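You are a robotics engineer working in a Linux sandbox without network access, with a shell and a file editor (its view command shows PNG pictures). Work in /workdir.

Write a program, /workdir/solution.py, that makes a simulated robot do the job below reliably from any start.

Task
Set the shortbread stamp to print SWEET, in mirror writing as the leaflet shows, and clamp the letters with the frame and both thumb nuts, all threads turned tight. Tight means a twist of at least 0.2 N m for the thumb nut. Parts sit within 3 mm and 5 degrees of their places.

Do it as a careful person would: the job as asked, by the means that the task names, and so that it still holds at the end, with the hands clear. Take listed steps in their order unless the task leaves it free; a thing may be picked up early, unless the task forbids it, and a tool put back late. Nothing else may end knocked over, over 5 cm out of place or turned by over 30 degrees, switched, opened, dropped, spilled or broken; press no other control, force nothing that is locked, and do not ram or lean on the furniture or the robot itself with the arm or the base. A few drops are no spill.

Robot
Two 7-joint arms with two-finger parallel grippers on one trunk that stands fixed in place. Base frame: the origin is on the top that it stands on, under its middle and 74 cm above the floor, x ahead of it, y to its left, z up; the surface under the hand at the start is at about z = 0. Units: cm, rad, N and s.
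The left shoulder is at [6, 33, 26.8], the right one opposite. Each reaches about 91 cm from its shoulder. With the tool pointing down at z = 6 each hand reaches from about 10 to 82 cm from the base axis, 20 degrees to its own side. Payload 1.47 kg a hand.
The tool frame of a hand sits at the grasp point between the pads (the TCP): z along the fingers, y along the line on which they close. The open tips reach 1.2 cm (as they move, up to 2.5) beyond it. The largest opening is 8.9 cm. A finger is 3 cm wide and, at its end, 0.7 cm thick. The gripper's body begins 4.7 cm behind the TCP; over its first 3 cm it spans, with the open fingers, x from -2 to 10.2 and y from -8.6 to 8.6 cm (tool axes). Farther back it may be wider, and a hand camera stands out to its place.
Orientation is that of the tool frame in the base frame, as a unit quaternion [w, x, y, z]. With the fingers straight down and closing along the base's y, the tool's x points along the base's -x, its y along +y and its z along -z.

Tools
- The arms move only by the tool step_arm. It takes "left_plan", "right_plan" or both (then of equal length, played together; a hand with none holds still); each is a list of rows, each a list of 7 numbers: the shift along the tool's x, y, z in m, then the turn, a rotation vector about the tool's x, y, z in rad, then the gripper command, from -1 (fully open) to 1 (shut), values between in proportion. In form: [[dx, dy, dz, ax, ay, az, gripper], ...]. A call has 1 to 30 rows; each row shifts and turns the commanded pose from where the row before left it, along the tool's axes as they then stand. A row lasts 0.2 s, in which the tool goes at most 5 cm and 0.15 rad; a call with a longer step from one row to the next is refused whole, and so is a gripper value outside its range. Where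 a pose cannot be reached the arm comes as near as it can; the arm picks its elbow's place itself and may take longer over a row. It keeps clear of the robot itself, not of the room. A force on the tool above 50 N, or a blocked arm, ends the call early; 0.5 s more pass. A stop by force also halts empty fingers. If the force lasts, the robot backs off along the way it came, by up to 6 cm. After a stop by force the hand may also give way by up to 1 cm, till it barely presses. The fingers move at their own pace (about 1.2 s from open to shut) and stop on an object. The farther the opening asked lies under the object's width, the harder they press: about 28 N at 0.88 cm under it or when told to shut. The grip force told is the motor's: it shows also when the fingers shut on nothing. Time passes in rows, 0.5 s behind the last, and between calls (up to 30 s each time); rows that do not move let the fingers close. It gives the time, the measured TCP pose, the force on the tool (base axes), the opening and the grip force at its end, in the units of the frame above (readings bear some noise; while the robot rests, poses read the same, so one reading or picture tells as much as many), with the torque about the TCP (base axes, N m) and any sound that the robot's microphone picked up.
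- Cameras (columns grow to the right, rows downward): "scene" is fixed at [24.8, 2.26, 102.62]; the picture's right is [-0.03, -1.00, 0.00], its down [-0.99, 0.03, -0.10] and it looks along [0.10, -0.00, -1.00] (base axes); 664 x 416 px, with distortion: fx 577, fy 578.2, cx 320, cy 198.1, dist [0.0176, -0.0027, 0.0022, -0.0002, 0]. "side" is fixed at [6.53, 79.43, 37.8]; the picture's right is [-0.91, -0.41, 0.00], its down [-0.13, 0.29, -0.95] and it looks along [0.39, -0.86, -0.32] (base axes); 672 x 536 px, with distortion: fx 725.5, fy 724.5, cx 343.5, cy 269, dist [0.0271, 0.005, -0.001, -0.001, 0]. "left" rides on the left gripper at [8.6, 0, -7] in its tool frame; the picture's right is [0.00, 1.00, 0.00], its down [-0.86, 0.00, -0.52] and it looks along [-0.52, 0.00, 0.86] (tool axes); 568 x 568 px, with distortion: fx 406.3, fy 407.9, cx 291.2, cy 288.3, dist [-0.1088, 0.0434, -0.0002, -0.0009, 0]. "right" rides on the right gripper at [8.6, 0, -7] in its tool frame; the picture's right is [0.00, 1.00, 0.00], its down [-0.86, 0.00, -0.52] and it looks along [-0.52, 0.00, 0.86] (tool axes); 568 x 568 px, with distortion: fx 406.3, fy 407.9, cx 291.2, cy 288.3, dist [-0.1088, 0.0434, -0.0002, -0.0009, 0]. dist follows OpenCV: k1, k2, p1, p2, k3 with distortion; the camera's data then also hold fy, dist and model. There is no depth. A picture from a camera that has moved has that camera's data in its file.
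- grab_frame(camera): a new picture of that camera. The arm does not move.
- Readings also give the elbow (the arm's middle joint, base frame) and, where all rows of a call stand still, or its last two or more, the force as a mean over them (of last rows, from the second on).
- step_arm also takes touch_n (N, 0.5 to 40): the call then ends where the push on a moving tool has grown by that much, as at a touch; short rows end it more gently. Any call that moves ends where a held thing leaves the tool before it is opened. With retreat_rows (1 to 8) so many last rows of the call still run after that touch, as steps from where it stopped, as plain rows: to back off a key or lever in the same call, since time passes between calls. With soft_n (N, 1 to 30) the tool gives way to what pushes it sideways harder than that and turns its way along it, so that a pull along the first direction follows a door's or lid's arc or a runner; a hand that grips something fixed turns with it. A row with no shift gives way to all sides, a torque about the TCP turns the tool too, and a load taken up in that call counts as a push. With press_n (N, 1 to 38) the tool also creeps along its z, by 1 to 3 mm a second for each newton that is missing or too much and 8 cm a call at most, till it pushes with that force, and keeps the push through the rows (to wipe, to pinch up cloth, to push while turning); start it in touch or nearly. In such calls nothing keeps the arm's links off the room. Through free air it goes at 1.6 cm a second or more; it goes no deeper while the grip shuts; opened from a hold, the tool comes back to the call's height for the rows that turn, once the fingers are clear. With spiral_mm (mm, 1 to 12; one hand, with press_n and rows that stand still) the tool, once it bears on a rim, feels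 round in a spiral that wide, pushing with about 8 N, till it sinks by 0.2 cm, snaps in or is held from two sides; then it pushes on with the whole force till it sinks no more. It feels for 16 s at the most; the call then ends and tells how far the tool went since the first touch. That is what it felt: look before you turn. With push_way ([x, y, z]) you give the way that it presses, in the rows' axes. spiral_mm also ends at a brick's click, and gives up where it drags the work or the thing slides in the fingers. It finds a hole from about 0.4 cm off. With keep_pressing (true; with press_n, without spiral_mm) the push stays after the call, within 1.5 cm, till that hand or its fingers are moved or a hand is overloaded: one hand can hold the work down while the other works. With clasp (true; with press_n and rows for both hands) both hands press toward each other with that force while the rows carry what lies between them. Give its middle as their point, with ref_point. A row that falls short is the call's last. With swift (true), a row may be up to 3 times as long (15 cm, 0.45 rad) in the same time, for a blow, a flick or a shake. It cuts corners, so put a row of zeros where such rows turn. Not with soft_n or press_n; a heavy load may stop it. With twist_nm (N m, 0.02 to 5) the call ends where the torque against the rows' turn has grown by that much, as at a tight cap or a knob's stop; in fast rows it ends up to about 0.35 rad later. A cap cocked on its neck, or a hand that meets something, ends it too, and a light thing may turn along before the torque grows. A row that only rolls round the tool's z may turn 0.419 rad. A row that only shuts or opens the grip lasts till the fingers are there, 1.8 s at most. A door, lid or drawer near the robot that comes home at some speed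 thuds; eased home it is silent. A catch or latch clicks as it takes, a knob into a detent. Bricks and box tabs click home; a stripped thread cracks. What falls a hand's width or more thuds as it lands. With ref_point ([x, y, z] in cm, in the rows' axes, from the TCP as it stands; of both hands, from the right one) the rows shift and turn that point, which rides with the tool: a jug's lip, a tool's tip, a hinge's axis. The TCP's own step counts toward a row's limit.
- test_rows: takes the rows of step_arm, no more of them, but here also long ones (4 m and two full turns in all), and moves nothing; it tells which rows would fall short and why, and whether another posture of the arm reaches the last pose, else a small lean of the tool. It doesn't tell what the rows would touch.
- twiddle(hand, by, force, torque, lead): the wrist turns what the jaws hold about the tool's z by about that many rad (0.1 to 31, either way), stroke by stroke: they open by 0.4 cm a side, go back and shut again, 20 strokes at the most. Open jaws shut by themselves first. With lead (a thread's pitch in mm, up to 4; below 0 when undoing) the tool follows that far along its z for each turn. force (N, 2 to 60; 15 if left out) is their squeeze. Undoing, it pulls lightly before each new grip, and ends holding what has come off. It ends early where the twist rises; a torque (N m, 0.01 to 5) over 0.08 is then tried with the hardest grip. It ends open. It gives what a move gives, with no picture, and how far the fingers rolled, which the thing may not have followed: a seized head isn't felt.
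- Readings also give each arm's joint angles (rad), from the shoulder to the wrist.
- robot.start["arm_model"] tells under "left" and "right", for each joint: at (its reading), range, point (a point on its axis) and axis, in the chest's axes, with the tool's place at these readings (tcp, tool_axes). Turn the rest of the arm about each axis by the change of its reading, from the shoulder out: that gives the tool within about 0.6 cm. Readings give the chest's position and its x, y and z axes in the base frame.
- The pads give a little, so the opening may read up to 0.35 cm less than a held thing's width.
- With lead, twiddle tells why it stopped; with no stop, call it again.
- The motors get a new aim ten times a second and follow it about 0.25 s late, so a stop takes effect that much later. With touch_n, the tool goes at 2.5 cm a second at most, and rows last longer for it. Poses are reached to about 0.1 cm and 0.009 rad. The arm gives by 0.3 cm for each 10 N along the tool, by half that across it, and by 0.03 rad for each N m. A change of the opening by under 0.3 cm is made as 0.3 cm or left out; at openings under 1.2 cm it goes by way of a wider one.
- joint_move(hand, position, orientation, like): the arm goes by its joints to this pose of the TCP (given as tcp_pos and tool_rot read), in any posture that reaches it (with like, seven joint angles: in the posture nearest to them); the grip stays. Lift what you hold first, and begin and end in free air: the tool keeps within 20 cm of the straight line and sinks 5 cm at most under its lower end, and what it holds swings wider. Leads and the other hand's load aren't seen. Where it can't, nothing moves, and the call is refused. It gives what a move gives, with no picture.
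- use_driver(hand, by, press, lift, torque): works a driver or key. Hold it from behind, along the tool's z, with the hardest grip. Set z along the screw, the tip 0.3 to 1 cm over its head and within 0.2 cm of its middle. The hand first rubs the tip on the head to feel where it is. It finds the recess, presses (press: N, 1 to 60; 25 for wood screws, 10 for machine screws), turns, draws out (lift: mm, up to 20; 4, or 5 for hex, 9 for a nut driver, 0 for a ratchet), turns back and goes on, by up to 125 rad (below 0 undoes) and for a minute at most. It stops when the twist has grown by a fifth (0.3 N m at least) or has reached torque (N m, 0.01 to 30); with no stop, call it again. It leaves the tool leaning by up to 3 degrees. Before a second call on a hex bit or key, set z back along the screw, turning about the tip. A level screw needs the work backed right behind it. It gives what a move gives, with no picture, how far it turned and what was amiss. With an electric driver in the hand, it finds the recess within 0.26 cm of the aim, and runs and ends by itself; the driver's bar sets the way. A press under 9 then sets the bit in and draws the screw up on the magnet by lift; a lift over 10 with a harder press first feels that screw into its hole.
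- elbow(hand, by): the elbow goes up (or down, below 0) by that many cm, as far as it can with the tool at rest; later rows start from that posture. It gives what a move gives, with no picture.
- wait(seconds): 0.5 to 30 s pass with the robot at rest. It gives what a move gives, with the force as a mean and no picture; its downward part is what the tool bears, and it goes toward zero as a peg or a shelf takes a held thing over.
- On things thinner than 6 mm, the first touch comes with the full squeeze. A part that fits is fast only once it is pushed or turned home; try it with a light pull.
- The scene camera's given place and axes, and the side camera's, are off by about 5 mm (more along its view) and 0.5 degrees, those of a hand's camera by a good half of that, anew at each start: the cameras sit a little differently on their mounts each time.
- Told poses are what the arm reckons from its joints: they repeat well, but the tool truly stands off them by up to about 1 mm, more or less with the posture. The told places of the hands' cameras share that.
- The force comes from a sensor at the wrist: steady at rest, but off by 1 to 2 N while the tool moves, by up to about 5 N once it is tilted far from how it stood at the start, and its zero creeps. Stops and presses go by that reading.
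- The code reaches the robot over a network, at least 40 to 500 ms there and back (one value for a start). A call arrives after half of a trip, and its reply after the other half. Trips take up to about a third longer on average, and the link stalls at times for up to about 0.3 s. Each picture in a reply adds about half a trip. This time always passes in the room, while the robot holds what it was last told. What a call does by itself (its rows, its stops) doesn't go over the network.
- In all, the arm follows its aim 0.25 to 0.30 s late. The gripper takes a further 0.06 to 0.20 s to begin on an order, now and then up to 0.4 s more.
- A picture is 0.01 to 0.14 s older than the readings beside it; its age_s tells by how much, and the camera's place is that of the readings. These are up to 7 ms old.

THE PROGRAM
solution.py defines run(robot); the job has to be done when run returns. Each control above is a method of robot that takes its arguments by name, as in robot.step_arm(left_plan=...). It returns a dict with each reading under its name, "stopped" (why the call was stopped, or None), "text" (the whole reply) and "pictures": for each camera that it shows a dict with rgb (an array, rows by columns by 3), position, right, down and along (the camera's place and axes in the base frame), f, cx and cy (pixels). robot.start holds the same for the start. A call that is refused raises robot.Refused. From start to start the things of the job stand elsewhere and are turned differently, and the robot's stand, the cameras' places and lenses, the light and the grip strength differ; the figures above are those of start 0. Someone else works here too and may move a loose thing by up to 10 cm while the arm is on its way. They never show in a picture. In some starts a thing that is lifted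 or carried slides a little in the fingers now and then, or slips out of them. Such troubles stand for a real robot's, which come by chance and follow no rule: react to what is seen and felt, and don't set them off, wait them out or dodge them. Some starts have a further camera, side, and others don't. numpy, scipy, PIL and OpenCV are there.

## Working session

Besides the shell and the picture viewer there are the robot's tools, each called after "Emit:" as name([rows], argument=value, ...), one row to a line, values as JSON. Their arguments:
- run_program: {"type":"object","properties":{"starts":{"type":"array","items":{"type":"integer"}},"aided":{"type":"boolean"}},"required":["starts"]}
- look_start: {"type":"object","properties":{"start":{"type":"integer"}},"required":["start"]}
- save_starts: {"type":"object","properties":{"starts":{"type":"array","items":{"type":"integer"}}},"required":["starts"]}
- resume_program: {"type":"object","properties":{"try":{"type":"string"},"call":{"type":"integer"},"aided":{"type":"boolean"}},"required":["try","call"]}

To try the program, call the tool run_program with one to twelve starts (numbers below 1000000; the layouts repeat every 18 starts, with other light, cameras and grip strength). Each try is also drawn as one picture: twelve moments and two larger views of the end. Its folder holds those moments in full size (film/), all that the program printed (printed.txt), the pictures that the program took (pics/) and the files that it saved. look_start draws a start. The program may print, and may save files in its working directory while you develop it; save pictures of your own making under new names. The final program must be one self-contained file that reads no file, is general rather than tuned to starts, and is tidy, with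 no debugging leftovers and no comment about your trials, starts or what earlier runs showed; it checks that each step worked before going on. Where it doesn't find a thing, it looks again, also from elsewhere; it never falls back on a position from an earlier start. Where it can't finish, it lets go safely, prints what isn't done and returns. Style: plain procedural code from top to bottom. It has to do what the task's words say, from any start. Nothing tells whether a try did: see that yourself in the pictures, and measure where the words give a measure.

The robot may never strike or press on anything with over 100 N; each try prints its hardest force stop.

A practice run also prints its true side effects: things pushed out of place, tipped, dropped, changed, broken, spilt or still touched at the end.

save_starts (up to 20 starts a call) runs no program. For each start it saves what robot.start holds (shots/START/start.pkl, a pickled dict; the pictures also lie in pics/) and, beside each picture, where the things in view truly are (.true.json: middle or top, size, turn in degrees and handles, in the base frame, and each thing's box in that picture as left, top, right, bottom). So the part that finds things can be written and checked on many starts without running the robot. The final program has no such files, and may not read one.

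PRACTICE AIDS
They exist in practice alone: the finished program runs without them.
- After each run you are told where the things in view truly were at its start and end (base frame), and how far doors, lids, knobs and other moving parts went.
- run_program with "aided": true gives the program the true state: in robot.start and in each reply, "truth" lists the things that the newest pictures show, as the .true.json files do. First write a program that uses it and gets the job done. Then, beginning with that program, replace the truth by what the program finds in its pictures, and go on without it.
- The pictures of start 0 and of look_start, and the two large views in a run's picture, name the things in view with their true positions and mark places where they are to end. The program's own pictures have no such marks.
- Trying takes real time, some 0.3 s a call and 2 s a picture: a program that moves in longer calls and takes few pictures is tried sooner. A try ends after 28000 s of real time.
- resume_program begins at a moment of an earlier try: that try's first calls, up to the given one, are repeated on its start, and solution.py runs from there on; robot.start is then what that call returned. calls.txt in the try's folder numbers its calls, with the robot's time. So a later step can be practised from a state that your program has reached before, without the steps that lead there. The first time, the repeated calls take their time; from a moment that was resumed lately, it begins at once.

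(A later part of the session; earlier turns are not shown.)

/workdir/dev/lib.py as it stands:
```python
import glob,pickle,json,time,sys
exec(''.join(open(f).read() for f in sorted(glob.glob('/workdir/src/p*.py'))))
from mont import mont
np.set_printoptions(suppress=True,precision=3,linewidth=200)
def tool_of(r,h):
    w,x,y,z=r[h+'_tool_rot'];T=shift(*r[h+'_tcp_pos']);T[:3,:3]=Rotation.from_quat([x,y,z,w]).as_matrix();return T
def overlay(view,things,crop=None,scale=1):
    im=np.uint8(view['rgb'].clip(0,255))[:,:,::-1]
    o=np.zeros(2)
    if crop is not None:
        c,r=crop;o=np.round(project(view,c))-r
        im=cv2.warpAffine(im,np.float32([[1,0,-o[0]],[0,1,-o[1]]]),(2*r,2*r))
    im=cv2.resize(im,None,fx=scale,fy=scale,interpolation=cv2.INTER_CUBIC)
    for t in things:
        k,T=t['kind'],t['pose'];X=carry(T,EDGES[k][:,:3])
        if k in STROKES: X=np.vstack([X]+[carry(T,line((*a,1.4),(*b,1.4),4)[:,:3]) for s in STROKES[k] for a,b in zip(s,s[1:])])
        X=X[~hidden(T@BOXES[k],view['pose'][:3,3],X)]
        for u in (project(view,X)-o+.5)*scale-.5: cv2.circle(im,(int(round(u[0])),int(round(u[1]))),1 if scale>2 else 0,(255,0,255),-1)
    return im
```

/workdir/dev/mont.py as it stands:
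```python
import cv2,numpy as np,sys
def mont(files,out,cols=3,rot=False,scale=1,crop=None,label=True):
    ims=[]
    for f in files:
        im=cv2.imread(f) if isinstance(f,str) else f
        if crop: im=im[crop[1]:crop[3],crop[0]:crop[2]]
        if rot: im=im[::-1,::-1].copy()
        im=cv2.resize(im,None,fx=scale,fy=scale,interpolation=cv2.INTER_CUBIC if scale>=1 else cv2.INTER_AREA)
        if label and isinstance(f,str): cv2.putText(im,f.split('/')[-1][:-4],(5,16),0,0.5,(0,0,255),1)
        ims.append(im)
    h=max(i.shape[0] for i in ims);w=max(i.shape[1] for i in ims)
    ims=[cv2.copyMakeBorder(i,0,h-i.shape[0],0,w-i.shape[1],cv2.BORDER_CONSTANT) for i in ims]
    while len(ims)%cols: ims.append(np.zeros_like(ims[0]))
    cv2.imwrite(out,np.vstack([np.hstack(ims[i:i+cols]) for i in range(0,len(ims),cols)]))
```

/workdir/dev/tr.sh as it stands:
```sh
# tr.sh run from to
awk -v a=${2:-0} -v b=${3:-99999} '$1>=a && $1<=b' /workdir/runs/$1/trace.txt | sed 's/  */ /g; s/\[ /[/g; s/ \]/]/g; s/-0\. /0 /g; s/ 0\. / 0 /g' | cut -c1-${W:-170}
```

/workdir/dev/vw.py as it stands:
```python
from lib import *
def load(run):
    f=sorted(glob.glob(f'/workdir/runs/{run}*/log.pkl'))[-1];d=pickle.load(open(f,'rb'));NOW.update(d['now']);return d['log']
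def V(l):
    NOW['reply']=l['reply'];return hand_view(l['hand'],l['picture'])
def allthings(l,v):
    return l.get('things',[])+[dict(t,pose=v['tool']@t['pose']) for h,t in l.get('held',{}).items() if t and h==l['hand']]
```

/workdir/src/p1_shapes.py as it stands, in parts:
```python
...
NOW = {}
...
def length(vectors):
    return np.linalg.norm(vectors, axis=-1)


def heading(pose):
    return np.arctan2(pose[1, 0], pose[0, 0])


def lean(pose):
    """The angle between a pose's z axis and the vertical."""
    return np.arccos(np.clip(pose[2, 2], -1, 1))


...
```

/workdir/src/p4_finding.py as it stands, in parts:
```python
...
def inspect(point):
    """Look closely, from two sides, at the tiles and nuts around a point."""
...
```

```bash
cd /workdir && sh dev/tr.sh 014_start2 | grep -v "track.*True" | head -90
```

```text
44.2 survey #4 block [42.3 9.9 3.2 -90.1 0.4] 0.00; frame [49.5 -11.6 2.5 -90.1 0.3] 0.00; E [44.5 35.4 2.2 3.4 0.] 0.05; L [49.4 33.3 2.2 -1.9 0.] 0.04; E [51.1 37.6 2.2
76.6 inspect_plate #6 block [42.32 9.93 3.1 -90.23 0.3]
84.1 find #8 S [31.3 11.3 1.4 120.2 0.] 0.11 True 
99.8 sight #9 [-0.01 0 0 0 0 -0.6]
107.7 take left S gap 1.8 28.1 [-0.8 0 2.38] q7 2.766
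112.9 check_hold #10 [0.02 0 0. 0.01 -0.58 -0.05]
120.2 feel_in True [0.03 0 -0.08 -0.26 -0.17 -0.03]
136.6 find #12 S [42.3 6.1 3.9 88.9 0.2] 0.11 False [0. 0.02 0.18]
152.7 find #14 W [35.9 29.3 1.4 -16.2 0.] 0.13 True 
160.9 sight #15 [0.01 0 0. 0 0 0.13]
168.6 take left W gap 1.8 23.0 [-0.8 0 2.38] q7 2.979
175.3 check_hold #16 [-0.04 0 -0.03 0 0.14 -0.]
181.1 > ['feel_in'] step_arm the left tool went since the first touch: [0.43, 0.72, 0.0]
192.2 feel_in True [0.69 0.48 -0.02 0.08 0.06 0.09]
208.4 find #18 W [42.8 8.7 3.8 -90.4 1.] 0.17 False [0.48 0.71 0.07]
223.9 sight #19 [0.06 0.02 0 -0.01 0 0.06]
231.8 take left W gap 1.8 26.4 [0. 0 2.38] q7 2.14
241.2 check_hold #20 [0.01 0 -0.04 0.02 -0.25 -0.07]
249.8 put_down left [33.29 8. 1.4 -0.14 0.]
258.1 find #22 W [33.3 8. 1.4 0 0.] 0.13 True 
268.2 sight #23 [0.02 0.01 0 0 0 -0.45]
276.1 take left W gap 1.8 25.6 [-0.8 0 2.38] q7 -2.398
285.5 check_hold #24 [-0.02 0 -0.36 -0.02 -0.06 0.06]
291.0 > ['feel_in'] step_arm the left tool went since the first touch: [-0.02, 0.6, -0.79] | stopped in row 1 (left hand): it sank and bears again, or is held from two si
297.4 feel_in True [0.56 0.07 -0.04 0.26 -0.47 0.16]
313.3 find #26 W [42.8 8.8 3.9 -90.5 1.3] 0.10 False [0.06 0.49 0.13]
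331.9 find #28 E [44.5 35.4 2.2 6.1 0.] 0.12 True 
349.6 sight #29 [-0.06 -0.01 0 0 0 -1.31]
361.4 take left E gap 1.8 26.3 [-0.8 0 2.38] q7 -2.482
371.0 check_hold #30 [-0.05 0 0.02 -0.01 2.11 0.03]
376.3 > ['feel_in'] step_arm the left tool went since the first touch: [-0.29, 0.41, -0.74] | stopped in row 1 (left hand): it sank and bears again, or is held from two s
382.3 feel_in True [0.39 -0.22 -0.11 0.58 0.08 0.16]
397.2 find #32 E [42.6 11. 3.7 -90.6 2.] 0.14 False [-0.24 0.32 -0.05]
412.3 find #34 E [51.1 37.8 2.2 -109. 0.] 0.17 True 
428.2 SETBACK take/sight the E tile has moved
478.7 survey #40 block [42.6 11. 3.1 -90.8 0.3] 0.00; frame [49.5 -11.6 2.5 -90.1 0.5] 0.00; E [45.4 37.1 2.2 -111.9 0.] 0.05; L [49.4 33.4 2.2 -1.4 0.] 0.04; T [46.1 48.
504.4 inspect_plate #42 block [42.57 11.02 3.09 -90.74 0.03]
504.4 SETBACK lay_block the S tile has left the block
539.5 survey #47 block [42.5 11. 3.3 -90.7 0.3] 0.00; frame [49.5 -11.5 2.5 -90.1 0.6] 0.00; E [45.4 37.1 2.2 -111.6 0.] 0.08; L [49.4 33.3 2.2 -0.9 0.] 0.04; T [46.1 48.
565.9 inspect_plate #49 block [42.54 10.98 3.12 -90.75 0.12]
579.5 find #51 S [35.2 8. 1.4 -1.1 0.] 0.12 True 
592.8 sight #52 [0 -0.02 0 0 0 1.58]
600.9 take left S gap 1.8 22.7 [-0.8 0 2.38] q7 0.705
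606.8 check_hold #53 [0 0 -0.03 -0.01 -0.51 0.01]
618.4 check_hold #54 [0.01 0 -0.38 -0.01 -0.4 0.02]
627.5 put_down left [33.28 4. 1.4 -0.14 0.]
637.2 find #56 S [33.2 3.9 1.4 -1.4 0.] 0.13 True 
650.6 sight #57 [-0.01 -0.02 0 0 0 1.6]
658.3 take left S gap 1.8 27.3 [-0.8 0 2.38] q7 0.806
664.4 check_hold #58 [0 0 -0.01 0 -0.42 0.]
675.9 check_hold #59 [0.03 0 -0.05 0 -0.32 0.01]
684.6 put_down left [33.28 4. 1.4 -0.14 0.]
692.8 find #61 S [33.2 4. 1.4 -1.2 0.] 0.11 True 
706.5 sight #62 [0.01 0.01 0 0 0 1.44]
714.1 take left S gap 1.8 24.2 [-0.8 0 2.38] q7 0.805
719.9 check_hold #63 [0.03 0 -0.01 -0.01 -0.26 0.02]
731.3 check_hold #64 [-0.01 0 0.02 0 0.22 0.01]
739.9 put_down left [33.28 4. 1.4 -0.14 0.]
748.2 find #66 S [33.3 4. 1.4 -1.5 0.] 0.11 True 
760.5 sight #67 [0.01 -0.05 0 0 0 1.58]
768.3 take left S gap 1.8 25.4 [-0.8 0 2.38] q7 0.805
774.4 check_hold #68 [-0.01 0 -0.21 -0.01 0.04 0.03]
785.7 check_hold #69 [-0.02 0 0.05 0.02 0.24 -0.07]
794.7 put_down left [33.28 4. 1.4 -0.14 0.]
803.7 find #71 S [33.4 4. 1.4 -1.5 0.] 0.12 True 
817.1 sight #72 [0.02 0 0 0 0 1.2]
824.8 take left S gap 1.8 27.9 [-0.8 0 2.38] q7 0.794
831.1 check_hold #73 [-0.03 0 -0.34 -0.01 -0.05 0.03]
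842.8 check_hold #74 [0.01 0 0.01 0.01 0.95 -0.03]
851.6 put_down left [33.28 4. 1.4 -0.14 0.]
860.0 find #76 S [33.3 4. 1.4 -1.4 0.] 0.11 True 
872.1 sight #77 [-0.01 -0.02 0 0 0 1.65]
879.8 take left S gap 1.8 24.1 [-0.8 0 2.38] q7 0.799
885.9 check_hold #78 [-0.01 0 0. 0 -0.18 0.01]
897.6 check_hold #79 [0.04 0 -0.02 0.02 0.86 -0.04]
906.3 put_down left [33.28 4. 1.4 -0.14 0.]
914.8 find #81 S [33.3 4. 1.4 -1.6 0.] 0.13 True 
926.5 sight #82 [-0.02 -0.01 0 0 0 1.86]
933.9 take left S gap 1.8 27.5 [-0.8 0 2.38] q7 0.805
939.7 check_hold #83 [0.01 0 -0.01 -0.01 -0.56 0.04]
951.1 check_hold #84 [0 0 0 0.02 -0.34 -0.04]
959.8 put_down left [33.28 4. 1.4 -0.14 0.]
968.9 find #86 S [33.3 4. 1.4 -1.5 0.] 0.12 True 
981.6 sight #87 [0.01 0 0 0 0 1.03]
989.4 take left S gap 1.8 27.3 [-0.8 0 2.38] q7 0.791
995.2 check_hold #88 [0 0 0. 0 -1.44 -0.01]
997.7 > ['put_down'] joint_move stopped (left hand): the held thing left the tool
1002.7 SETBACK insert/put_aside/put_down the S tile slipped out of the fingers
1002.7 real 1178 cpu 137
```

```bash
cd /workdir && for s in 2 16 0 1 3 6; do echo == $s; W=125 sh dev/tr.sh 014_start$s | awk '/check_hold/{c=$0;t=""} /track/{if(t=="")t=$0} / > \[.feel_in/{sub(/.*touch: /,"");sub(/\|.*/,"");sp=sp $0} / feel_in /{sub(/.*check_hold/,"",c);sub(/.*#[0-9]+/,"",t);print c,"T",t,"=>",$0,sp;sp=""}' | sed 's/True //g; s/feel_in //'; done
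```

```text
== 2
 #10 [0.02 0 0. 0.01 -0.58 -0.05] T  [-0.02 -0.02 -0.05 0 0 -0.02] => 120.2 [0.03 0 -0.08 -0.26 -0.17 -0.03] 
 #16 [-0.04 0 -0.03 0 0.14 -0.] T  [0.01 -0.03 0.02 0 0 -0.04] => 192.2 [0.69 0.48 -0.02 0.08 0.06 0.09] [0.43, 0.72, 0.0]
 #24 [-0.02 0 -0.36 -0.02 -0.06 0.06] T  [-0.16 0.05 -0.01 0 0 0.16] => 297.4 [0.56 0.07 -0.04 0.26 -0.47 0.16] [-0.02, 0.6, -0.79] 
 #30 [-0.05 0 0.02 -0.01 2.11 0.03] T  [0.02 0 0.01 0 0 -0.06] => 382.3 [0.39 -0.22 -0.11 0.58 0.08 0.16] [-0.29, 0.41, -0.74] 
== 16
 #10 [-0.01 0 -0.06 0.02 -0.18 -0.07] T  [0.06 0 -0.05 0 0. 0.09] => 130.2 [0.08 -0.02 0.01 -0.1 -0.42 0.13] [-0.08, 0.09, -0.71] 
 #16 [-0.01 0 -0.01 0.01 -0.66 -0.01] T  [0.03 0 -0.02 0 0 0.08] => 193.8 [0.03 0.02 -0.04 -0.09 -0.1 0.05] 
 #22 [0.01 0 0.01 -0.02 -0.98 0.07] T  [0.04 0 0 0 0 0.11] => 262.8 [-0.01 0.03 -0.07 -0.14 -0.01 0.01] 
 #82 [0. 0 -0.01 -0.02 -0.71 0.06] T  [0.04 0 -0.02 0 0 0.04] => 958.0 [0.01 0.01 -0.03 -0.06 0.02 0.06] 
 #88 [0.01 0 -0.01 0.02 -0.58 -0.05] T  [0.02 -0.04 -0.03 0 0 0.] => 1048.4 [0.06 -0.03 -0.05 0.06 0.15 -0.22] 
 #94 [0.01 -0.01 -0.04 0.36 0.2 0.07] T  [0.07 -0.03 0 0 0 -0.37] => 1124.2 [-0.03 0 -0.15 -0.2 0.03 0.03] 
 #100 [0 0 -0.01 -0.24 -0.01 0.] T  [-0.02 0 0.01 0 0 -0.15] => 1193.3 [-0.05 0.01 -0.01 -0.11 0.35 -0.12] 
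== 0
 #30 [-0.01 0 0.03 0.01 -0.87 -0.02] T  [0.01 0.07 -0.03 0 0 -0.06] => 303.4 [0.01 -0.09 -0.07 0.16 -0.72 0.78] [-0.11, -0.01, -0.7] 
 #36 [0.01 0 -0.03 -0.01 0.03 0.04] T  [0.05 0.07 0 0 0 -0.21] => 369.8 [0 0 -0.03 -0.09 -0.21 -0.18] 
 #42 [0.01 0 0.03 0 -0.02 -0.01] T  [0.02 0.02 0.02 0 0 -0.18] => 456.4 [0.18 0 -0.05 -0.31 0.32 2.01] [-0.03, 0.19, 0.0]
 #48 [0.03 0 0.01 0.01 0.07 -0.03] T  [0 0.06 0.01 0 0. -0.17] => 533.9 [-0.04 0.03 -0.02 -0.01 0.07 0.13] 
 #58 [-0.02 0 0.02 0 0.64 0.01] T  [0.01 0.05 -0.02 0 0 -0.03] => 673.2 [-0.01 0.03 -0.04 -0.04 0.15 0.2] 
 #64 [0.02 0 0.02 0.08 -0.14 -0.07] T  [0.01 0.03 -0.02 0 0 -0.05] => 736.3 [0.04 0.02 -0.12 -0.07 0.02 -0.06] 
 #70 [0 -0.06 0.08 -1.76 0.03 -0.] T  [0.09 -0.03 -0.02 0 0 0.23] => 799.2 [0.45 0.23 0.04 0.71 0.44 2.18] [-0.42, 0.28, -0.46] 
 #93 [0 0 0 -1.33 0.03 -0.] T  [-0.02 -0.01 0.01 0 0 -0.23] => 1225.0 [-0.02 0.03 0 0.22 0.16 0.13] 
== 1
 #24 [-0.02 0 0.04 -0.01 -0.33 0.04] T  [-0.03 0.08 0.01 0 0. 0.04] => 276.0 [-0.01 0.02 -0.05 0.09 -0.08 0.14] 
 #30 [0.02 0 0.02 0.01 -0.54 -0.03] T  [-0.04 0.04 0.01 0 0. 0.05] => 336.8 [0.02 0 -0.06 -0.09 0.19 0.18] 
 #36 [0.01 0 0.03 -0.01 -0.68 0.03] T  [0 0.03 0 0. 0 0.03] => 393.3 [0.02 0.02 -0.09 -0.15 -0.04 0.13] 
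 #42 [-0.02 0 0.02 0 0.31 -0.01] T  [-0.03 0.03 -0.03 0 0 0.08] => 464.0 [0.03 -0.04 -0.07 0.08 0.23 0.88] [-0.09, 0.01, -0.71] 
 #48 [0.02 0 0. 0 -0.81 0.01] T  [-0.02 0.05 -0.03 0 0 0.14] => 528.7 [0.07 -0.08 0 0.16 -0.65 0.42] [-0.11, 0.07, -0.72] 
 #54 [0.03 -0.03 -0.1 0.38 -0.76 0.23] T  [-0.03 -0.09 -0.01 0 0 -0.2] => 587.0 [0.03 -0.01 -0.07 0.1 -0.12 -0.18] 
 #60 [0. 0.03 -0.05 -0.55 0.07 0.] T  [0.03 -0.03 -0.03 0 0 0.09] => 643.6 [-0.05 -0.04 0.04 0.05 0.09 -0.04] 
 #69 [0 0.01 0.02 -1.04 0.05 0.] T  [-0.08 0.07 -0.02 0 0 -0.03] => 961.4 [-0.26 0.4 0.08 -0.03 0.01 1.98] [0.23, 0.41, -0.08] 
== 3
 #31 [0.01 0 0.01 0 -0.61 -0.01] T  [-0.05 0.07 -0.03 0 0 -0.01] => 251.8 [0.02 0.01 -0.05 0.08 -0.04 0.07] 
 #41 [0.01 0 -0.01 -0.01 0.25 0.04] T  [-0.02 0.03 0.01 0 0. 0.05] => 362.4 [-0.03 0.04 -0.05 -0.15 0.09 -0.07] [-0.02, -0.02, -0.7] 
 #49 [-0.01 0 0.05 -0.01 -0.08 0.03] T  [-0.04 0.06 -0.02 0 0. -0.03] => 437.8 [0.05 -0.08 -0.1 0.17 -0.08 0.04] [-0.14, 0.04, -0.74] 
 #55 [0.03 0 0.01 0 -0.2 0.02] T  [-0.03 0.03 -0.01 0 0 -0.] => 501.8 [0.04 -0.07 -0.01 0.08 -0.44 0.65] [-0.1, 0.07, -0.72] 
 #61 [0.01 0 -0.01 0.02 1.03 -0.06] T  [-0.01 0.01 -0.02 0 0 0.03] => 563.5 [0.02 -0.04 -0.02 0.06 0.3 0.06] [-0.12, 0.06, -0.71] 
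 #67 [-0.03 0 0.03 -0.1 0.17 -0.06] T  [0.01 0.01 -0.02 0 0 -0.04] => 618.6 [0.04 -0.03 -0.17 0.1 0.01 0.14] 
 #93 [0. -0.01 -0.04 -0.38 -0.04 0.] T  [0 0.04 -0.03 0 0 0.08] => 864.2 [0.65 0.15 0.25 0.4 0.15 3.62] [-0.63, 0.12, -0.2]
== 6
 #10 [0 0 -0.04 -0.01 -0.17 0.02] T  [-0.03 0.05 -0.01 0 0 0.] => 120.6 [-0.01 0 0.03 0.09 -0.09 0.05] 
 #44 [-0.01 0 -0.02 -0.01 -0.03 0.04] T  [-0.02 0.02 -0.01 0 0 -0.03] => 476.7 [0 0.01 0.02 -0.15 -0.03 -0.15] 
 #50 [0.01 0 -0.05 -0.03 -0.38 0.09] T  [-0.01 -0.01 -0.01 0 0 -0.03] => 535.9 [-0.01 0.05 -0.02 -0.21 0.02 -0.21] 
 #70 [-0.01 0 -0.06 -0.03 -0.26 0.09] T  [-0.03 0 0 0 0 -0.02] => 761.3 [0.12 -0.16 0.04 -0.14 -0.26 2.89] [-0.23, 0.16, -0.01]
 #76 [-0.03 0 0.06 0.01 -0.77 -0.02] T  [0. -0.01 -0.01 0 0 0.03] => 818.4 [0.06 0 -0.06 -0.08 -0.36 0.09] 
 #82 [0.04 -0.03 -0.11 0.21 -0.31 0.11] T  [-0.03 0.02 0 0 0. 0.06] => 888.5 [0.06 -0.04 -0.03 -0.2 0.01 0.12] 
 #88 [0.01 -0.03 0.02 -1.03 -0.01 -0.] T  [0.12 -0.03 -0.02 0 0 -0.21] => 938.9 [-0.06 -0.01 -0.03 -0.01 -0.11 -0.04] 
 #97 [0. -0.02 0.03 -0.91 0.03 -0.] T  [-0.04 -0.04 0 0 0 -0.03] => 1289.2 [0. 0.01 -0.01 0.3 0.21 0.03] 
```

```bash
cd /workdir && sh dev/tr.sh 014_start16 262 480 | grep -v "track.*True" | head -30; sh dev/tr.sh 014_start16 800 960 | grep -v "track.*True";  sh dev/tr.sh 014_start16 1190 | grep -v "track.*True"
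```

```text
262.8 feel_in True [-0.01 0.03 -0.07 -0.14 -0.01 0.01]
295.1 find #26 E [38. 44.5 1.4 -170.5 0.] 0.14 True 
307.5 sight #27 [0.04 0.06 0 0 0 -2.26]
316.1 take left E gap 1.81 21.5 [-0.8 0 2.38] q7 -0.208
323.9 check_hold #28 [0.02 0 -0.05 -0.01 -0.95 0.06]
336.1 check_hold #29 [0. 0 0.04 0.01 1.04 -0.02]
346.2 put_down left [33.24 8.05 1.4 -0.03 0.]
356.0 find #31 E [33.3 8.1 1.4 0.4 0.] 0.10 True 
365.0 sight #32 [-0.03 0 0. 0 0 0.63]
373.6 take left E gap 1.81 19.6 [-0.8 0 2.38] q7 -2.379
384.0 check_hold #33 [0.01 0 0 -0.02 -1.01 0.06]
396.2 check_hold #34 [0. 0 0.04 0.01 0.84 -0.04]
406.2 put_down left [33.24 8.05 1.4 -0.03 0.]
416.5 find #36 E [33.3 8.1 1.4 -0.2 0.] 0.10 True 
427.7 sight #37 [-0.01 -0.02 0 0 0 0.62]
436.5 take left E gap 1.81 21.8 [-0.8 0 2.38] q7 -2.382
446.9 check_hold #38 [0. 0 0 0.01 0.14 -0.03]
459.6 check_hold #39 [0.04 0 -0.05 -0.02 -1.28 0.05]
469.7 put_down left [33.24 8.05 1.4 -0.03 0.]
479.6 find #41 E [33.2 8.1 1.4 -0.1 0.] 0.09 True 
804.2 find #68 E [33.2 8.1 1.4 0.6 0.] 0.08 True 
813.7 SETBACK take/sight the E tile has moved
857.4 survey #74 block [42.2 9.9 3.4 -90.3 0.6] 0.00; frame [49.3 -11.5 2.7 -90. 1.7] 0.00; T [32.2 21.7 1.4 -8.2 0.] 0.06; L [49.4 33.6 2.2 -0.9 0.] 0.04; A [40.8 39. 2.
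882.6 inspect_plate #76 block [42.29 10.11 3.13 -90. 0.39]
903.3 find #78 E [42.3 10.1 3.8 -89.3 2.4] 0.14 False [-0.01 0 -0.]
920.7 find #80 E [33.4 2.6 1.4 -0.8 0.] 0.08 True 
931.1 sight #81 [-0.05 -0.02 0 0 0 0.3]
940.0 take left E gap 1.81 19.7 [-0.8 0 2.38] q7 -2.285
950.3 check_hold #82 [0. 0 -0.01 -0.02 -0.71 0.06]
958.0 feel_in True [0.01 0.01 -0.03 -0.06 0.02 0.06]
1193.3 feel_in True [-0.05 0.01 -0.01 -0.11 0.35 -0.12]
1218.2 find #102 nut [42.3 2.2 4.7 -133.4 5.7] 0.05 False [0.07 0.04 0.52]
1247.2 sight #103 [0.03 -0.01 0 0. 0 0.]
1252.3 > ['tighten'] twiddle fingers rolled: 14.992 | strokes: 6
1305.5 > ['tighten'] twiddle fingers rolled: 14.992 | strokes: 6
1359.0 > ['tighten'] twiddle fingers rolled: 5.55 | strokes: 4 | stopped: the twist at the wrist rose to the torque asked for
1417.4 twist_borne 0.26 [42.18 2.21 6.61]
1417.4 > ['tighten'] twiddle fingers rolled: 12.322 | strokes: 7 | stopped: it turns too hard, or the strokes slip, at about 0.32 N m
1500.4 real 2320 cpu 145
```

```bash
cd /workdir/dev && cat > v2.py <<'E'
# replay an inspect: run i j x y z
from vw import *
import lib
L=load(sys.argv[1]);i=int(sys.argv[2]);pt=np.array(list(map(float,sys.argv[3:6])))
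views=[V(L[i]),V(L[i+1])];NOW['things']=[dict(t) for t in L[i]['things']];NOW['held']=L[i]['held']
def P(p): return np.r_[p[:3, 3], np.degrees([heading(p), lean(p)])].round(2)
def near(): return [(t['kind'],P(t['pose']),round(t.get('misfit',0),2)) for t in NOW['things'] if length((t['pose'][:3,3]-pt)[:2])<4 and 'seat' not in t]
print('before',near());print('truth',[(t['name'],t['centre'],t['yaw'],t['tilt']) for t in L[i]['truth'] or [] if length((t['centre']-pt)[:2])<4])
lib.look_at=lambda *a:views
_id=lib.identify
def ident(*a):
    r=_id(*a);print('  identify',len(a[0]),a[1],a[2],a[3],'->',r['kind'],P(r['pose']),round(r['misfit'],3));return r
lib.identify=ident
lib.inspect(pt);print('after',near())
mont([overlay(v,NOW['things'],(pt,80),3) for v in views],'m1.png',cols=2)
E
python v2.py 014_start16 23 42.3 10 3.8
```

```text
before [('block', array([ 42.27,  10.06,   3.14, -89.92,   0.  ]), 0), ('E', array([ 42.31,  10.05,   3.8 , -89.93,   0.14]), 0)]
truth [('stamp block', [42.3, 10.0, 2.8], -90.0, 0), ('red letter tile', [42.3, 6.2, 3.8], 90.0, 0), ('blue letter tile', [42.3, 8.1, 3.8], -90.0, 0), ('yellow letter tile', [42.3, 10.0, 3.8], -90.0, 0), ('teal work board', [45.3, 10.0, 1.0], -90.0, 0)]
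  identify 2 yellow [42.307 10.048  3.804] [np.float64(2.3300135211257276), np.float64(3.130013521125728)] -> nut [42.25 10.29  3.5  -0.17 88.33] 0.133
after [('block', array([ 42.29,  10.08,   3.13, -90.01,   0.  ]), 0), ('nut', array([42.25, 10.29,  3.5 , -0.17, 88.33]), np.float64(0.13))]
```

View /workdir/dev/m1.png

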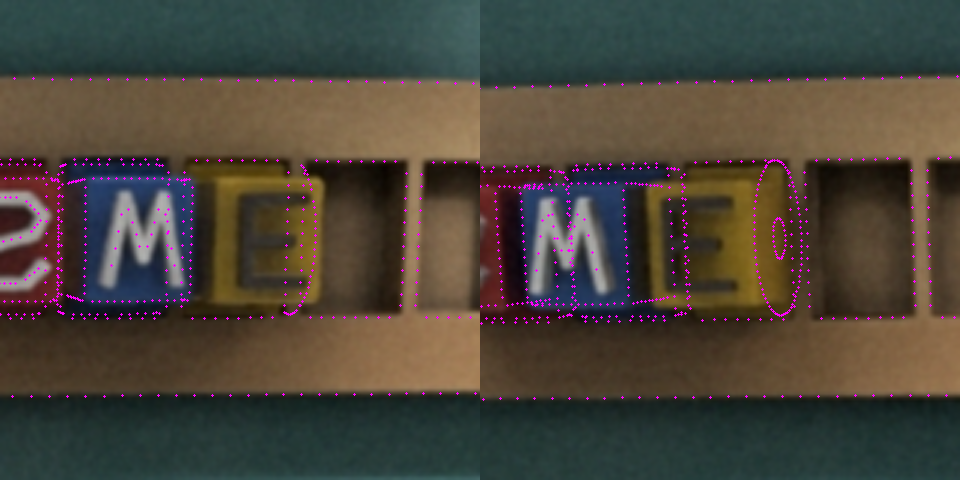

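```bash
cd /workdir && sh dev/tr.sh 014_start0 0 300 | grep -v "track.*True"; sh dev/tr.sh 014_start0 790 | grep -v "track.*True"
```

```text
45.6 survey #4 block [47. -1.6 3.2 -96.6 0.2] 0.00; frame [49.8 -22.4 2.5 -90.1 1.8] 0.00; E [38.4 21.8 1.4 -152.6 0.] 0.05; E [42.6 34.6 1.4 111.3 0.] 0.09; L [49.5 22.6
74.6 inspect_plate #6 block [47.08 -1.6 3.18 -96.57 0.25]
86.5 find #8 S [32.4 11.2 1.4 25.9 0.] 0.10 True 
100.2 sight #9 [0. -0.03 0 0 0 0.92]
108.4 take left S gap 1.8 25.5 [-0.8 0 2.38] q7 -1.969
109.9 > ['line_up'] joint_move stopped (left hand): the held thing left the tool
113.5 SETBACK insert/line_up the S tile slipped out of the fingers
160.8 survey #14 block [47. -1.7 3.2 -96.7 0.5] 0.00; frame [49.9 -22.4 2.5 -89.9 1.4] 0.00; E [42.6 34.5 1.4 112.9 0.] 0.08; A [41. 27.9 2.2 -91.1 0.] 0.07; T [34.9 11.4
182.1 inspect_plate #16 block [47.07 -1.62 3.14 -96.56 0.13]
193.9 find #18 S [39.4 2.6 2.2 153.1 0.] 0.11 True 
205.8 SETBACK take/sight the S tile has moved
248.7 survey #24 block [47.1 -1.6 3.1 -96.6 0.4] 0.00; frame [49.8 -22.3 2.5 -90. 1.5] 0.00; E [38.4 21.9 1.4 -153.1 0.] 0.05; E [42.6 34.6 1.4 110.5 0.] 0.06; A [41. 28.
264.8 inspect_plate #26 block [47.06 -1.56 3.16 -96.56 0.1]
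272.1 find #28 S [42.1 -3.2 2.2 140.3 0.] 0.12 True 
281.0 sight #29 [0 0.03 0 0 0 0.51]
289.0 take right S gap 1.8 25.3 [-0.8 0 2.38] q7 -1.758
294.6 check_hold #30 [-0.01 0 0.03 0.01 -0.87 -0.02]
799.2 feel_in True [0.45 0.23 0.04 0.71 0.44 2.18]
821.2 find #72 nut [45.2 -9. 4.8 -50.5 3.5] 0.05 False [-0.61 0.29 0.57]
844.1 sight #73 [-0.03 -0.02 0 0. 0 -0.]
849.0 > ['tighten'] twiddle fingers rolled: 14.992 | strokes: 6
902.1 > ['tighten'] twiddle fingers rolled: 14.992 | strokes: 6
955.0 > ['tighten'] twiddle fingers rolled: 4.485 | strokes: 4 | stopped: the twist at the wrist rose to the torque asked for
994.9 twist_borne 0.31 [45.2 -8.94 6.62]
1017.2 find #75 nut [45.2 -9. 4.3 -140.4 7.3] 0.08 False [0.01 -0.05 0.04]
1030.4 find #77 nut [35.4 -30.6 1.1 50.6 85.4] 0.02 False 
1048.5 SETBACK relay/take/sight the nut has moved
1090.3 survey #83 block [46.4 -1.3 3.1 -99.2 2.8] 0.00; L [49.6 22.5 2.2 -1.3 0.] 0.04; A [41. 28. 2.2 -90.2 0.] 0.08; nut [35.9 -31. 0.5 13.6 0.] 0.03
1106.7 inspect_plate #85 block [46.47 -1.3 3.16 -99.39 0.34]
1122.6 find #87 nut [35.9 -30.9 0.6 12.5 0.] 0.06 True 
1142.0 sight #88 [0.06 0.02 0 0 0 0.]
1150.3 take right nut gap 2.52 25.9 [0.8 0 2.22] q7 -0.145
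1157.8 check_hold #89 [0.01 0 0.01 0.01 -1.14 0.]
1167.1 put_down right [40.62 -16.9 1.35 -179.79 0.]
1188.6 find #91 nut [40.6 -16.9 1.4 0.2 0.] 0.07 True 
1203.0 sight #92 [0.01 -0.01 0 0 0 -0.]
1212.5 take left nut gap 2.44 27.3 [0. 0 2.22] q7 -2.669
1219.1 check_hold #93 [0 0 0 -1.33 0.03 -0.]
1225.0 feel_in True [-0.02 0.03 0 0.22 0.16 0.13]
1225.0 > ['insert'] step_arm left hand out of reach, approached as far as the arm can: row 9 (row 9: joint 7 at its end (1 is at the shoulder); short by 0.0 cm and 0.122 
1241.2 find #95 nut [48.1 7.1 5. -136.2 20.1] 0.02 False [0.35 0.65 0.69]
1280.0 sight #96 [-0.02 -0.24 0.09 0 0 -0.]
1288.1 take left nut gap 2.52 23.3 [-1. 0 2.22] q7 2.869
1297.9 check_hold #97 [0. 0 0. 0 0 -0.]
1301.5 SETBACK relay/put_down something is in the way on the free spot
1301.5 > ['clear_hands'] step_arm stopped in row 7 (left hand): the held thing left the tool
1303.9 SETBACK clear_hands the nut slipped out of the fingers
1303.9 real 1894 cpu 179
```

```bash
cd /workdir/dev && python v2.py 014_start0 76 35.9 -30.9 0.6; cp m1.png m2.png;  python v2.py 014_start0 94 47.8 6.4 4.8; python -c "
from mont import mont;import cv2
mont([cv2.imread('m2.png'),cv2.imread('m1.png')],'m1.png',cols=1)"
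```

```text
before [('nut', array([ 36.  , -30.26,   1.35, -10.57,   0.  ]), np.float64(0.03)), ('nut', array([ 35.83, -30.92,   0.55,   2.99,   0.  ]), np.float64(0.03))]
truth [('thumb nut', [35.9, -30.9, 0.6], -123.0, 0)]
  identify 2 yellow [ 35.999 -30.263   1.35 ] [np.float64(0.0)] -> nut [ 35.43 -30.58   1.07  50.56  85.38] 0.023
  identify 2 yellow [ 35.826 -30.918   0.55 ] [np.float64(0.0)] -> nut [ 35.98 -30.95   0.54  -2.13   7.72] 0.024
after [('nut', array([ 35.43, -30.58,   1.07,  50.56,  85.38]), np.float64(0.02)), ('nut', array([ 35.96, -30.93,   0.55,   6.95,   0.  ]), np.float64(0.02))]
before [('nut', array([  47.8 ,    6.4 ,    4.81, -164.47,    0.17]), 0)]
truth [('green letter tile', [47.3, 3.3, 3.8], -102.0, 0), ('thumb nut', [48.1, 7.2, 4.8], 0.0, 0)]
  identify 1 yellow [48.312  8.091  4.734] [np.float64(0.8), np.float64(3.2338402294275124), np.float64(3.7338402294270256)] -> nut [47.92  7.73  1.75 23.03 22.92] 0.017
  identify 2 yellow [47.802  6.399  4.812] [np.float64(2.4338402294275125), np.float64(3.2338402294275124), np.float64(3.7338402294270256)] -> nut [  48.12    7.06    4.95 -136.24   20.11] 0.023
  identify 2 yellow [47.923  7.73   1.751] [np.float64(0.8), np.float64(3.2338402294275124), np.float64(3.7338402294270256)] -> nut [ 48.59   7.18   4.98 129.17  86.83] 0.027
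after [('nut', array([  48.12,    7.06,    4.95, -136.24,   20.11]), np.float64(0.02)), ('nut', array([ 48.59,   7.18,   4.98, 129.17,  86.83]), np.float64(0.03))]
```

View /workdir/dev/m1.png

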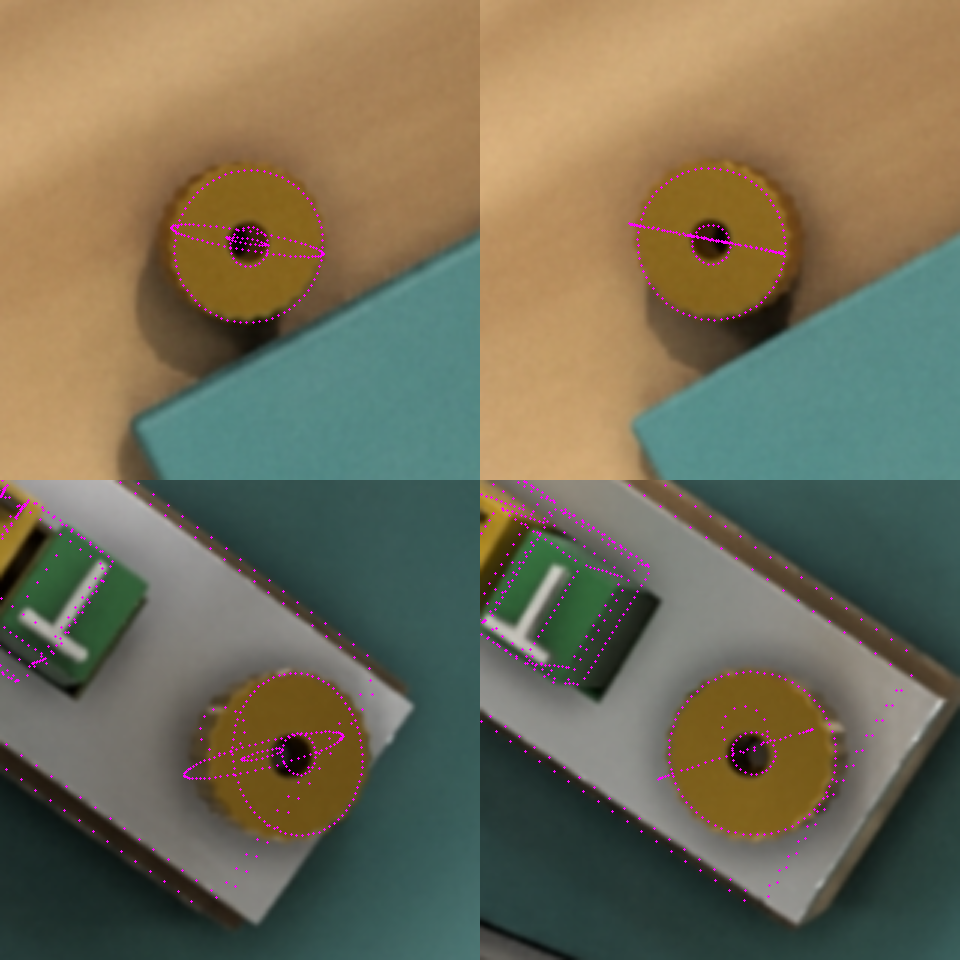

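```bash
cd /workdir && sh dev/tr.sh 014_start1 0 200 | grep -v "track.*True"; sh dev/tr.sh 014_start1 640 | grep -v "track.*True\|14.992"; echo; sh dev/tr.sh 014_start3 0 250 | grep -v "track.*True"; sh dev/tr.sh 014_start3 630 | grep -v "track.*True\|14.992\|check_hold\|sight"
```

```text
48.6 survey #4 block [39.6 13.3 3.2 -106.3 0.5] 0.00; frame [49.4 -1.4 2.4 -89.8 1.6] 0.00; E [31.1 22.5 1.4 32.3 0.] 0.04; T [40.7 60.8 1.4 -82.2 0.] 0.08; E [39.3 45.5 
80.3 inspect_plate #6 block [39.65 13.31 3.17 -106.29 0.25]
93.2 sight #7 [-0.02 0.11 0.02 0 0. 0.04]
101.1 take left block gap 5.0 27.4 [0. 0 0.59] q7 1.817
105.4 check_hold #8 [0. -0.01 0 0.32 -0.07 0.]
114.0 put_down left [40.14 16.08 3.2 -89.99 0.]
126.4 inspect_plate #10 block [40.02 16.09 3.23 -90.02 0.25]
142.8 find #12 S [50.4 51.3 2.2 114.2 0.] 0.12 True 
151.6 SETBACK take/sight the S tile has moved
200.0 survey #18 block [39.9 16.1 3.2 -90. 0.2] 0.00; frame [49.4 -1.5 2.5 -89.7 0.6] 0.00; W [32.8 37.9 1.4 -158.1 0.] 0.05; E [39.4 45.4 2.2 118.7 0.] 0.10; S [45.1 48.
643.6 feel_in True [-0.05 -0.04 0.04 0.05 0.09 -0.04]
664.8 find #62 nut [40. 8.4 4.8 56.3 2.1] 0.07 False [0.06 -0.05 0.63]
688.9 sight #63 [-0.14 0.03 0 0 0. 0.]
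799.7 > ['tighten'] twiddle fingers rolled: 10.978 | strokes: 9 | stopped: the twist at the wrist rose to the torque asked for
886.0 twist_borne 0.31 [39.77 8.46 6.86]
912.9 find #65 nut [39.8 8.4 4.3 -0.2 3.8] 0.09 False [-0.21 -0.03 0.03]
923.7 find #67 nut [48.7 16.1 1.4 -7.5 0.] 0.07 True 
934.4 sight #68 [-0.02 -0.02 0 0. 0 -0.]
942.1 take left nut gap 2.53 25.3 [0. 0 2.22] q7 -2.887
946.7 check_hold #69 [0 0.01 0.02 -1.04 0.05 0.]
951.6 > ['feel_in'] step_arm the left tool went since the first touch: [0.23, 0.41, -0.08] | stopped in row 1 (left hand): it sank and bears again, or is held from two si
961.4 feel_in True [-0.26 0.4 0.08 -0.03 0.01 1.98]
961.4 > ['insert'] step_arm left hand out of reach, approached as far as the arm can: row 8 (row 8: joint 7 at its end (1 is at the shoulder); short by 0.0 cm and 0.035 r
976.7 find #71 nut [40.2 24.6 4.9 46.5 2.3] 0.05 False [0.33 0.56 0.64]
1000.4 sight #72 [0.01 0.38 0 0 0 -0.]
1126.9 > ['tighten'] twiddle fingers rolled: 6.981 | strokes: 4 | stopped: the twist at the wrist rose to the torque asked for
1170.6 twist_borne 0.32 [40.23 24.54 6.65]
1189.8 find #74 nut [40.1 24.8 1.8 45.2 36.6] 0.16 False 
1189.8 SETBACK relay the fingers cannot get at the nut
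1244.2 survey #79 block [40.2 16.9 3.4 -88.9 3.6] 0.00; nut [40.1 25.1 4.8 136.2 22.9] 0.07; L [49.3 43.6 2.2 0.2 0.] 0.04; A [40.7 49.2 2.2 -89.1 0.] 0.13
1266.3 inspect_plate #81 block [40.24 16.86 3.13 -88.92 1.31]
1272.7 find #83 nut [40.2 24.6 4.3 -84.4 13.2] 0.09 False [0.13 -0.05 0.08]
1301.4 sight #84 [0.01 -0.11 0 0. 0 0.]
1305.9 > ['tighten'] twiddle fingers rolled: 6.126 | strokes: 7
1367.9 > ['tighten'] twiddle fingers rolled: 7.138 | strokes: 7
1427.5 > ['tighten'] twiddle fingers rolled: 4.957 | strokes: 5 | stopped: the grip shut on nothing
1504.1 real 3045 cpu 145

46.2 survey #4 block [36.6 7.3 3.2 -41.2 4.6] 0.00; frame [49.5 -8.7 2.6 -90.9 0.6] 0.00; E [48.8 56.2 1.4 15. 0.] 0.09; E [31.9 39.2 1.4 -75. 0.] 0.13; T [32.8 33.5 1.4 
76.6 inspect_plate #6 block [36.59 7.32 3.1 -41.17 4.56]
84.0 sight #7 [0.06 0.07 -0.01 0 0 -0.03]
91.3 take left block gap 5.01 24.2 [0. 0 0.59] q7 -3.051
97.8 check_hold #8 [-0.02 0 0 0.02 0.38 -0.17]
106.2 put_down left [40.35 2.96 3.2 89.25 0.]
114.8 inspect_plate #10 block [40.3 2.91 3.14 89.1 0.42]
114.8 SETBACK find no S tile is to be seen
192.7 survey #25 block [40.3 2.9 3.2 -90.9 0.1] 0.00; frame [49.5 -8.6 2.5 -90.9 1.2] 0.00; E [31.8 39.2 1.4 -75.1 0.] 0.17; T [32.7 33.5 1.4 -40.9 0.] 0.08; E [48.8 56.3
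214.8 inspect_plate #27 block [40.31 2.9 3.2 -90.89 0.41]
220.8 find #29 S [41.8 18.3 2.2 10.2 0.] 0.15 True 
231.4 sight #30 [-0.05 0 0 0 0 0.63]
238.5 take left S gap 1.79 23.0 [-0.8 0 2.38] q7 0.569
245.2 check_hold #31 [0.01 0 0.01 0 -0.61 -0.01]
631.4 inspect_plate #69 frame [40.11 2.88 3.69 -90.57 0.24]
631.4 find #69 frame [40.1 2.9 3.7 -90.6 0.2] 0.00 None [-0.05 -0.04 0.01]
642.5 find #71 nut [36. -15.7 0.9 2.5 15.3] 0.06 False 
667.5 take right nut gap 2.44 19.8 [-1. 0 2.22] q7 -2.611
667.5 > ['put_down'] step_arm stopped in row 2 (right hand): the held thing left the tool
668.6 SETBACK relay/put_down the nut slipped out of the fingers
702.4 survey #77 block [40.1 2.9 3.3 -90.6 2.3] 0.00; L [49.9 36.5 2.2 -0.8 0.] 0.04; A [41.4 42.1 2.2 -91.9 0.] 0.11; nut [48.9 12.7 1.4 -8.2 0.] 0.02; nut [36. -15. 1.8
717.5 inspect_plate #79 block [40.06 2.9 3.17 -90.58 1.05]
727.0 find #81 nut [35.9 -15.4 0.6 9.2 0.] 0.06 True 
750.2 take right nut gap 2.44 21.5 [1.2 0 2.22] q7 0.216
756.3 SETBACK relay/put_down the nut slipped out of the fingers
790.7 survey #87 block [40.2 2.8 3.3 -90.6 2.3] 0.00; L [49.9 36.4 2.2 0.6 0.] 0.05; A [41.4 42. 2.2 -90.7 0.] 0.10; nut [31.3 1. 0.5 -3.5 0.] 0.02; nut [48.9 12.6 1.4 -4
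809.0 inspect_plate #89 block [40.09 2.85 3.17 -90.59 0.27]
816.2 find #91 nut [31.3 1. 0.6 9.3 0.] 0.06 True 
837.0 take right nut gap 2.52 21.0 [0. 0 2.22] q7 -2.354
846.7 > ['feel_in'] step_arm the right tool went since the first touch: [-0.63, 0.12, -0.2]
864.2 feel_in True [0.65 0.15 0.25 0.4 0.15 3.62]
884.5 find #95 nut [39.5 -4.8 4.7 173. 3.1] 0.05 False [-0.57 0.11 0.51]
1014.8 > ['tighten'] twiddle fingers rolled: 10.821 | strokes: 7
1076.5 > ['tighten'] twiddle fingers rolled: 7.348 | strokes: 6 | stopped: the grip shut on nothing
1167.7 twist_borne 0.01 [39.14 -4.37 7.35]
1167.7 > ['tighten'] twiddle fingers rolled: 0.0 | strokes: 0 | stopped: the jaws are shut, and hold nothing
1186.3 twist_borne 0.02 [39.12 -4.4 7.36]
1186.3 > ['tighten'] twiddle fingers rolled: 0.0 | strokes: 0 | stopped: the jaws are shut, and hold nothing
1204.9 twist_borne 0.01 [39.14 -4.33 7.34]
1204.9 > ['tighten'] twiddle fingers rolled: 0.0 | strokes: 0 | stopped: the jaws are shut, and hold nothing
1223.6 twist_borne 0.02 [39.13 -4.34 7.32]
1223.6 > ['tighten'] twiddle fingers rolled: 0.0 | strokes: 0 | stopped: the jaws are shut, and hold nothing
1242.4 twist_borne 0.01 [39.13 -4.35 7.33]
1262.3 find #98 nut [39.4 -4.8 4.2 0.9 1.6] 0.08 False [-0.06 0.03 -0.]
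1351.5 > ['tighten'] twiddle fingers rolled: 6.528 | strokes: 7 | stopped: the twist at the wrist rose to the torque asked for
1418.0 twist_borne 0.25 [39.2 -4.71 6.44]
1418.0 > ['tighten'] twiddle fingers rolled: 3.857 | strokes: 4 | stopped: the twist at the wrist rose to the torque asked for
1467.2 twist_borne 0.26 [39.13 -4.61 6.57]
1467.2 > ['tighten'] twiddle fingers rolled: 6.999 | strokes: 5 | stopped: the twist at the wrist rose to the torque asked for
1519.8 real 3130 cpu 142
```

```bash
cd /workdir && sh dev/tr.sh 014_start3 640 760 | grep "sight\|check_hold\|>"; cd dev; python - <<'E'
from vw import *
L=load('014_start3');print(NOW['arms']['left']['range'],NOW['arms']['right']['range'])
ims=[]
for i in (70,71,72,80,81,82):
    l=L[i];v=V(l);t=[t for t in l['truth'] if 'nut' in t['name']];print(i,l['tag'],[(x['centre'],x['tilt']) for x in t])
    ims.append(overlay(v,L[i+1 if i in(71,81) else i+2 if i in (70,80) else i]['things'],(np.array([36,-15.5,1]),75),3))
mont(ims,'m1.png',cols=3)
E
```

```text
660.3 sight #72 [-0.04 0.01 0.01 0 0. -0.]
667.5 > ['put_down'] step_arm stopped in row 2 (right hand): the held thing left the tool
742.2 sight #82 [0.03 -0.02 0 0 0 0.]
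[[-3.05433, 3.05433], [-2.02458, 2.05949], [-3.05433, 3.05433], [-0.05236, 3.15905], [-3.05433, 3.05433], [-1.65806, 3.10669], [-3.05433, 3.05433]] [[-3.05433, 3.05433], [-2.02458, 2.05949], [-3.05433, 3.05433], [-0.05236, 3.15905], [-3.05433, 3.05433], [-1.65806, 3.10669], [-3.05433, 3.05433]]
70 find/inspect [([49.0, 12.7, 1.4], 0), ([36.1, -15.6, 1.0], 20)]
71 find/inspect [([49.0, 12.7, 1.4], 0), ([36.1, -15.6, 1.0], 20)]
72 relay/take/sight [([49.0, 12.7, 1.4], 0), ([36.1, -15.6, 1.0], 20)]
80 find/inspect [([49.0, 12.7, 1.4], 0), ([35.9, -15.4, 0.6], 0)]
81 find/inspect [([49.0, 12.7, 1.4], 0), ([35.9, -15.4, 0.6], 0)]
82 relay/take/sight [([49.0, 12.7, 1.4], 0), ([35.9, -15.4, 0.6], 0)]
```

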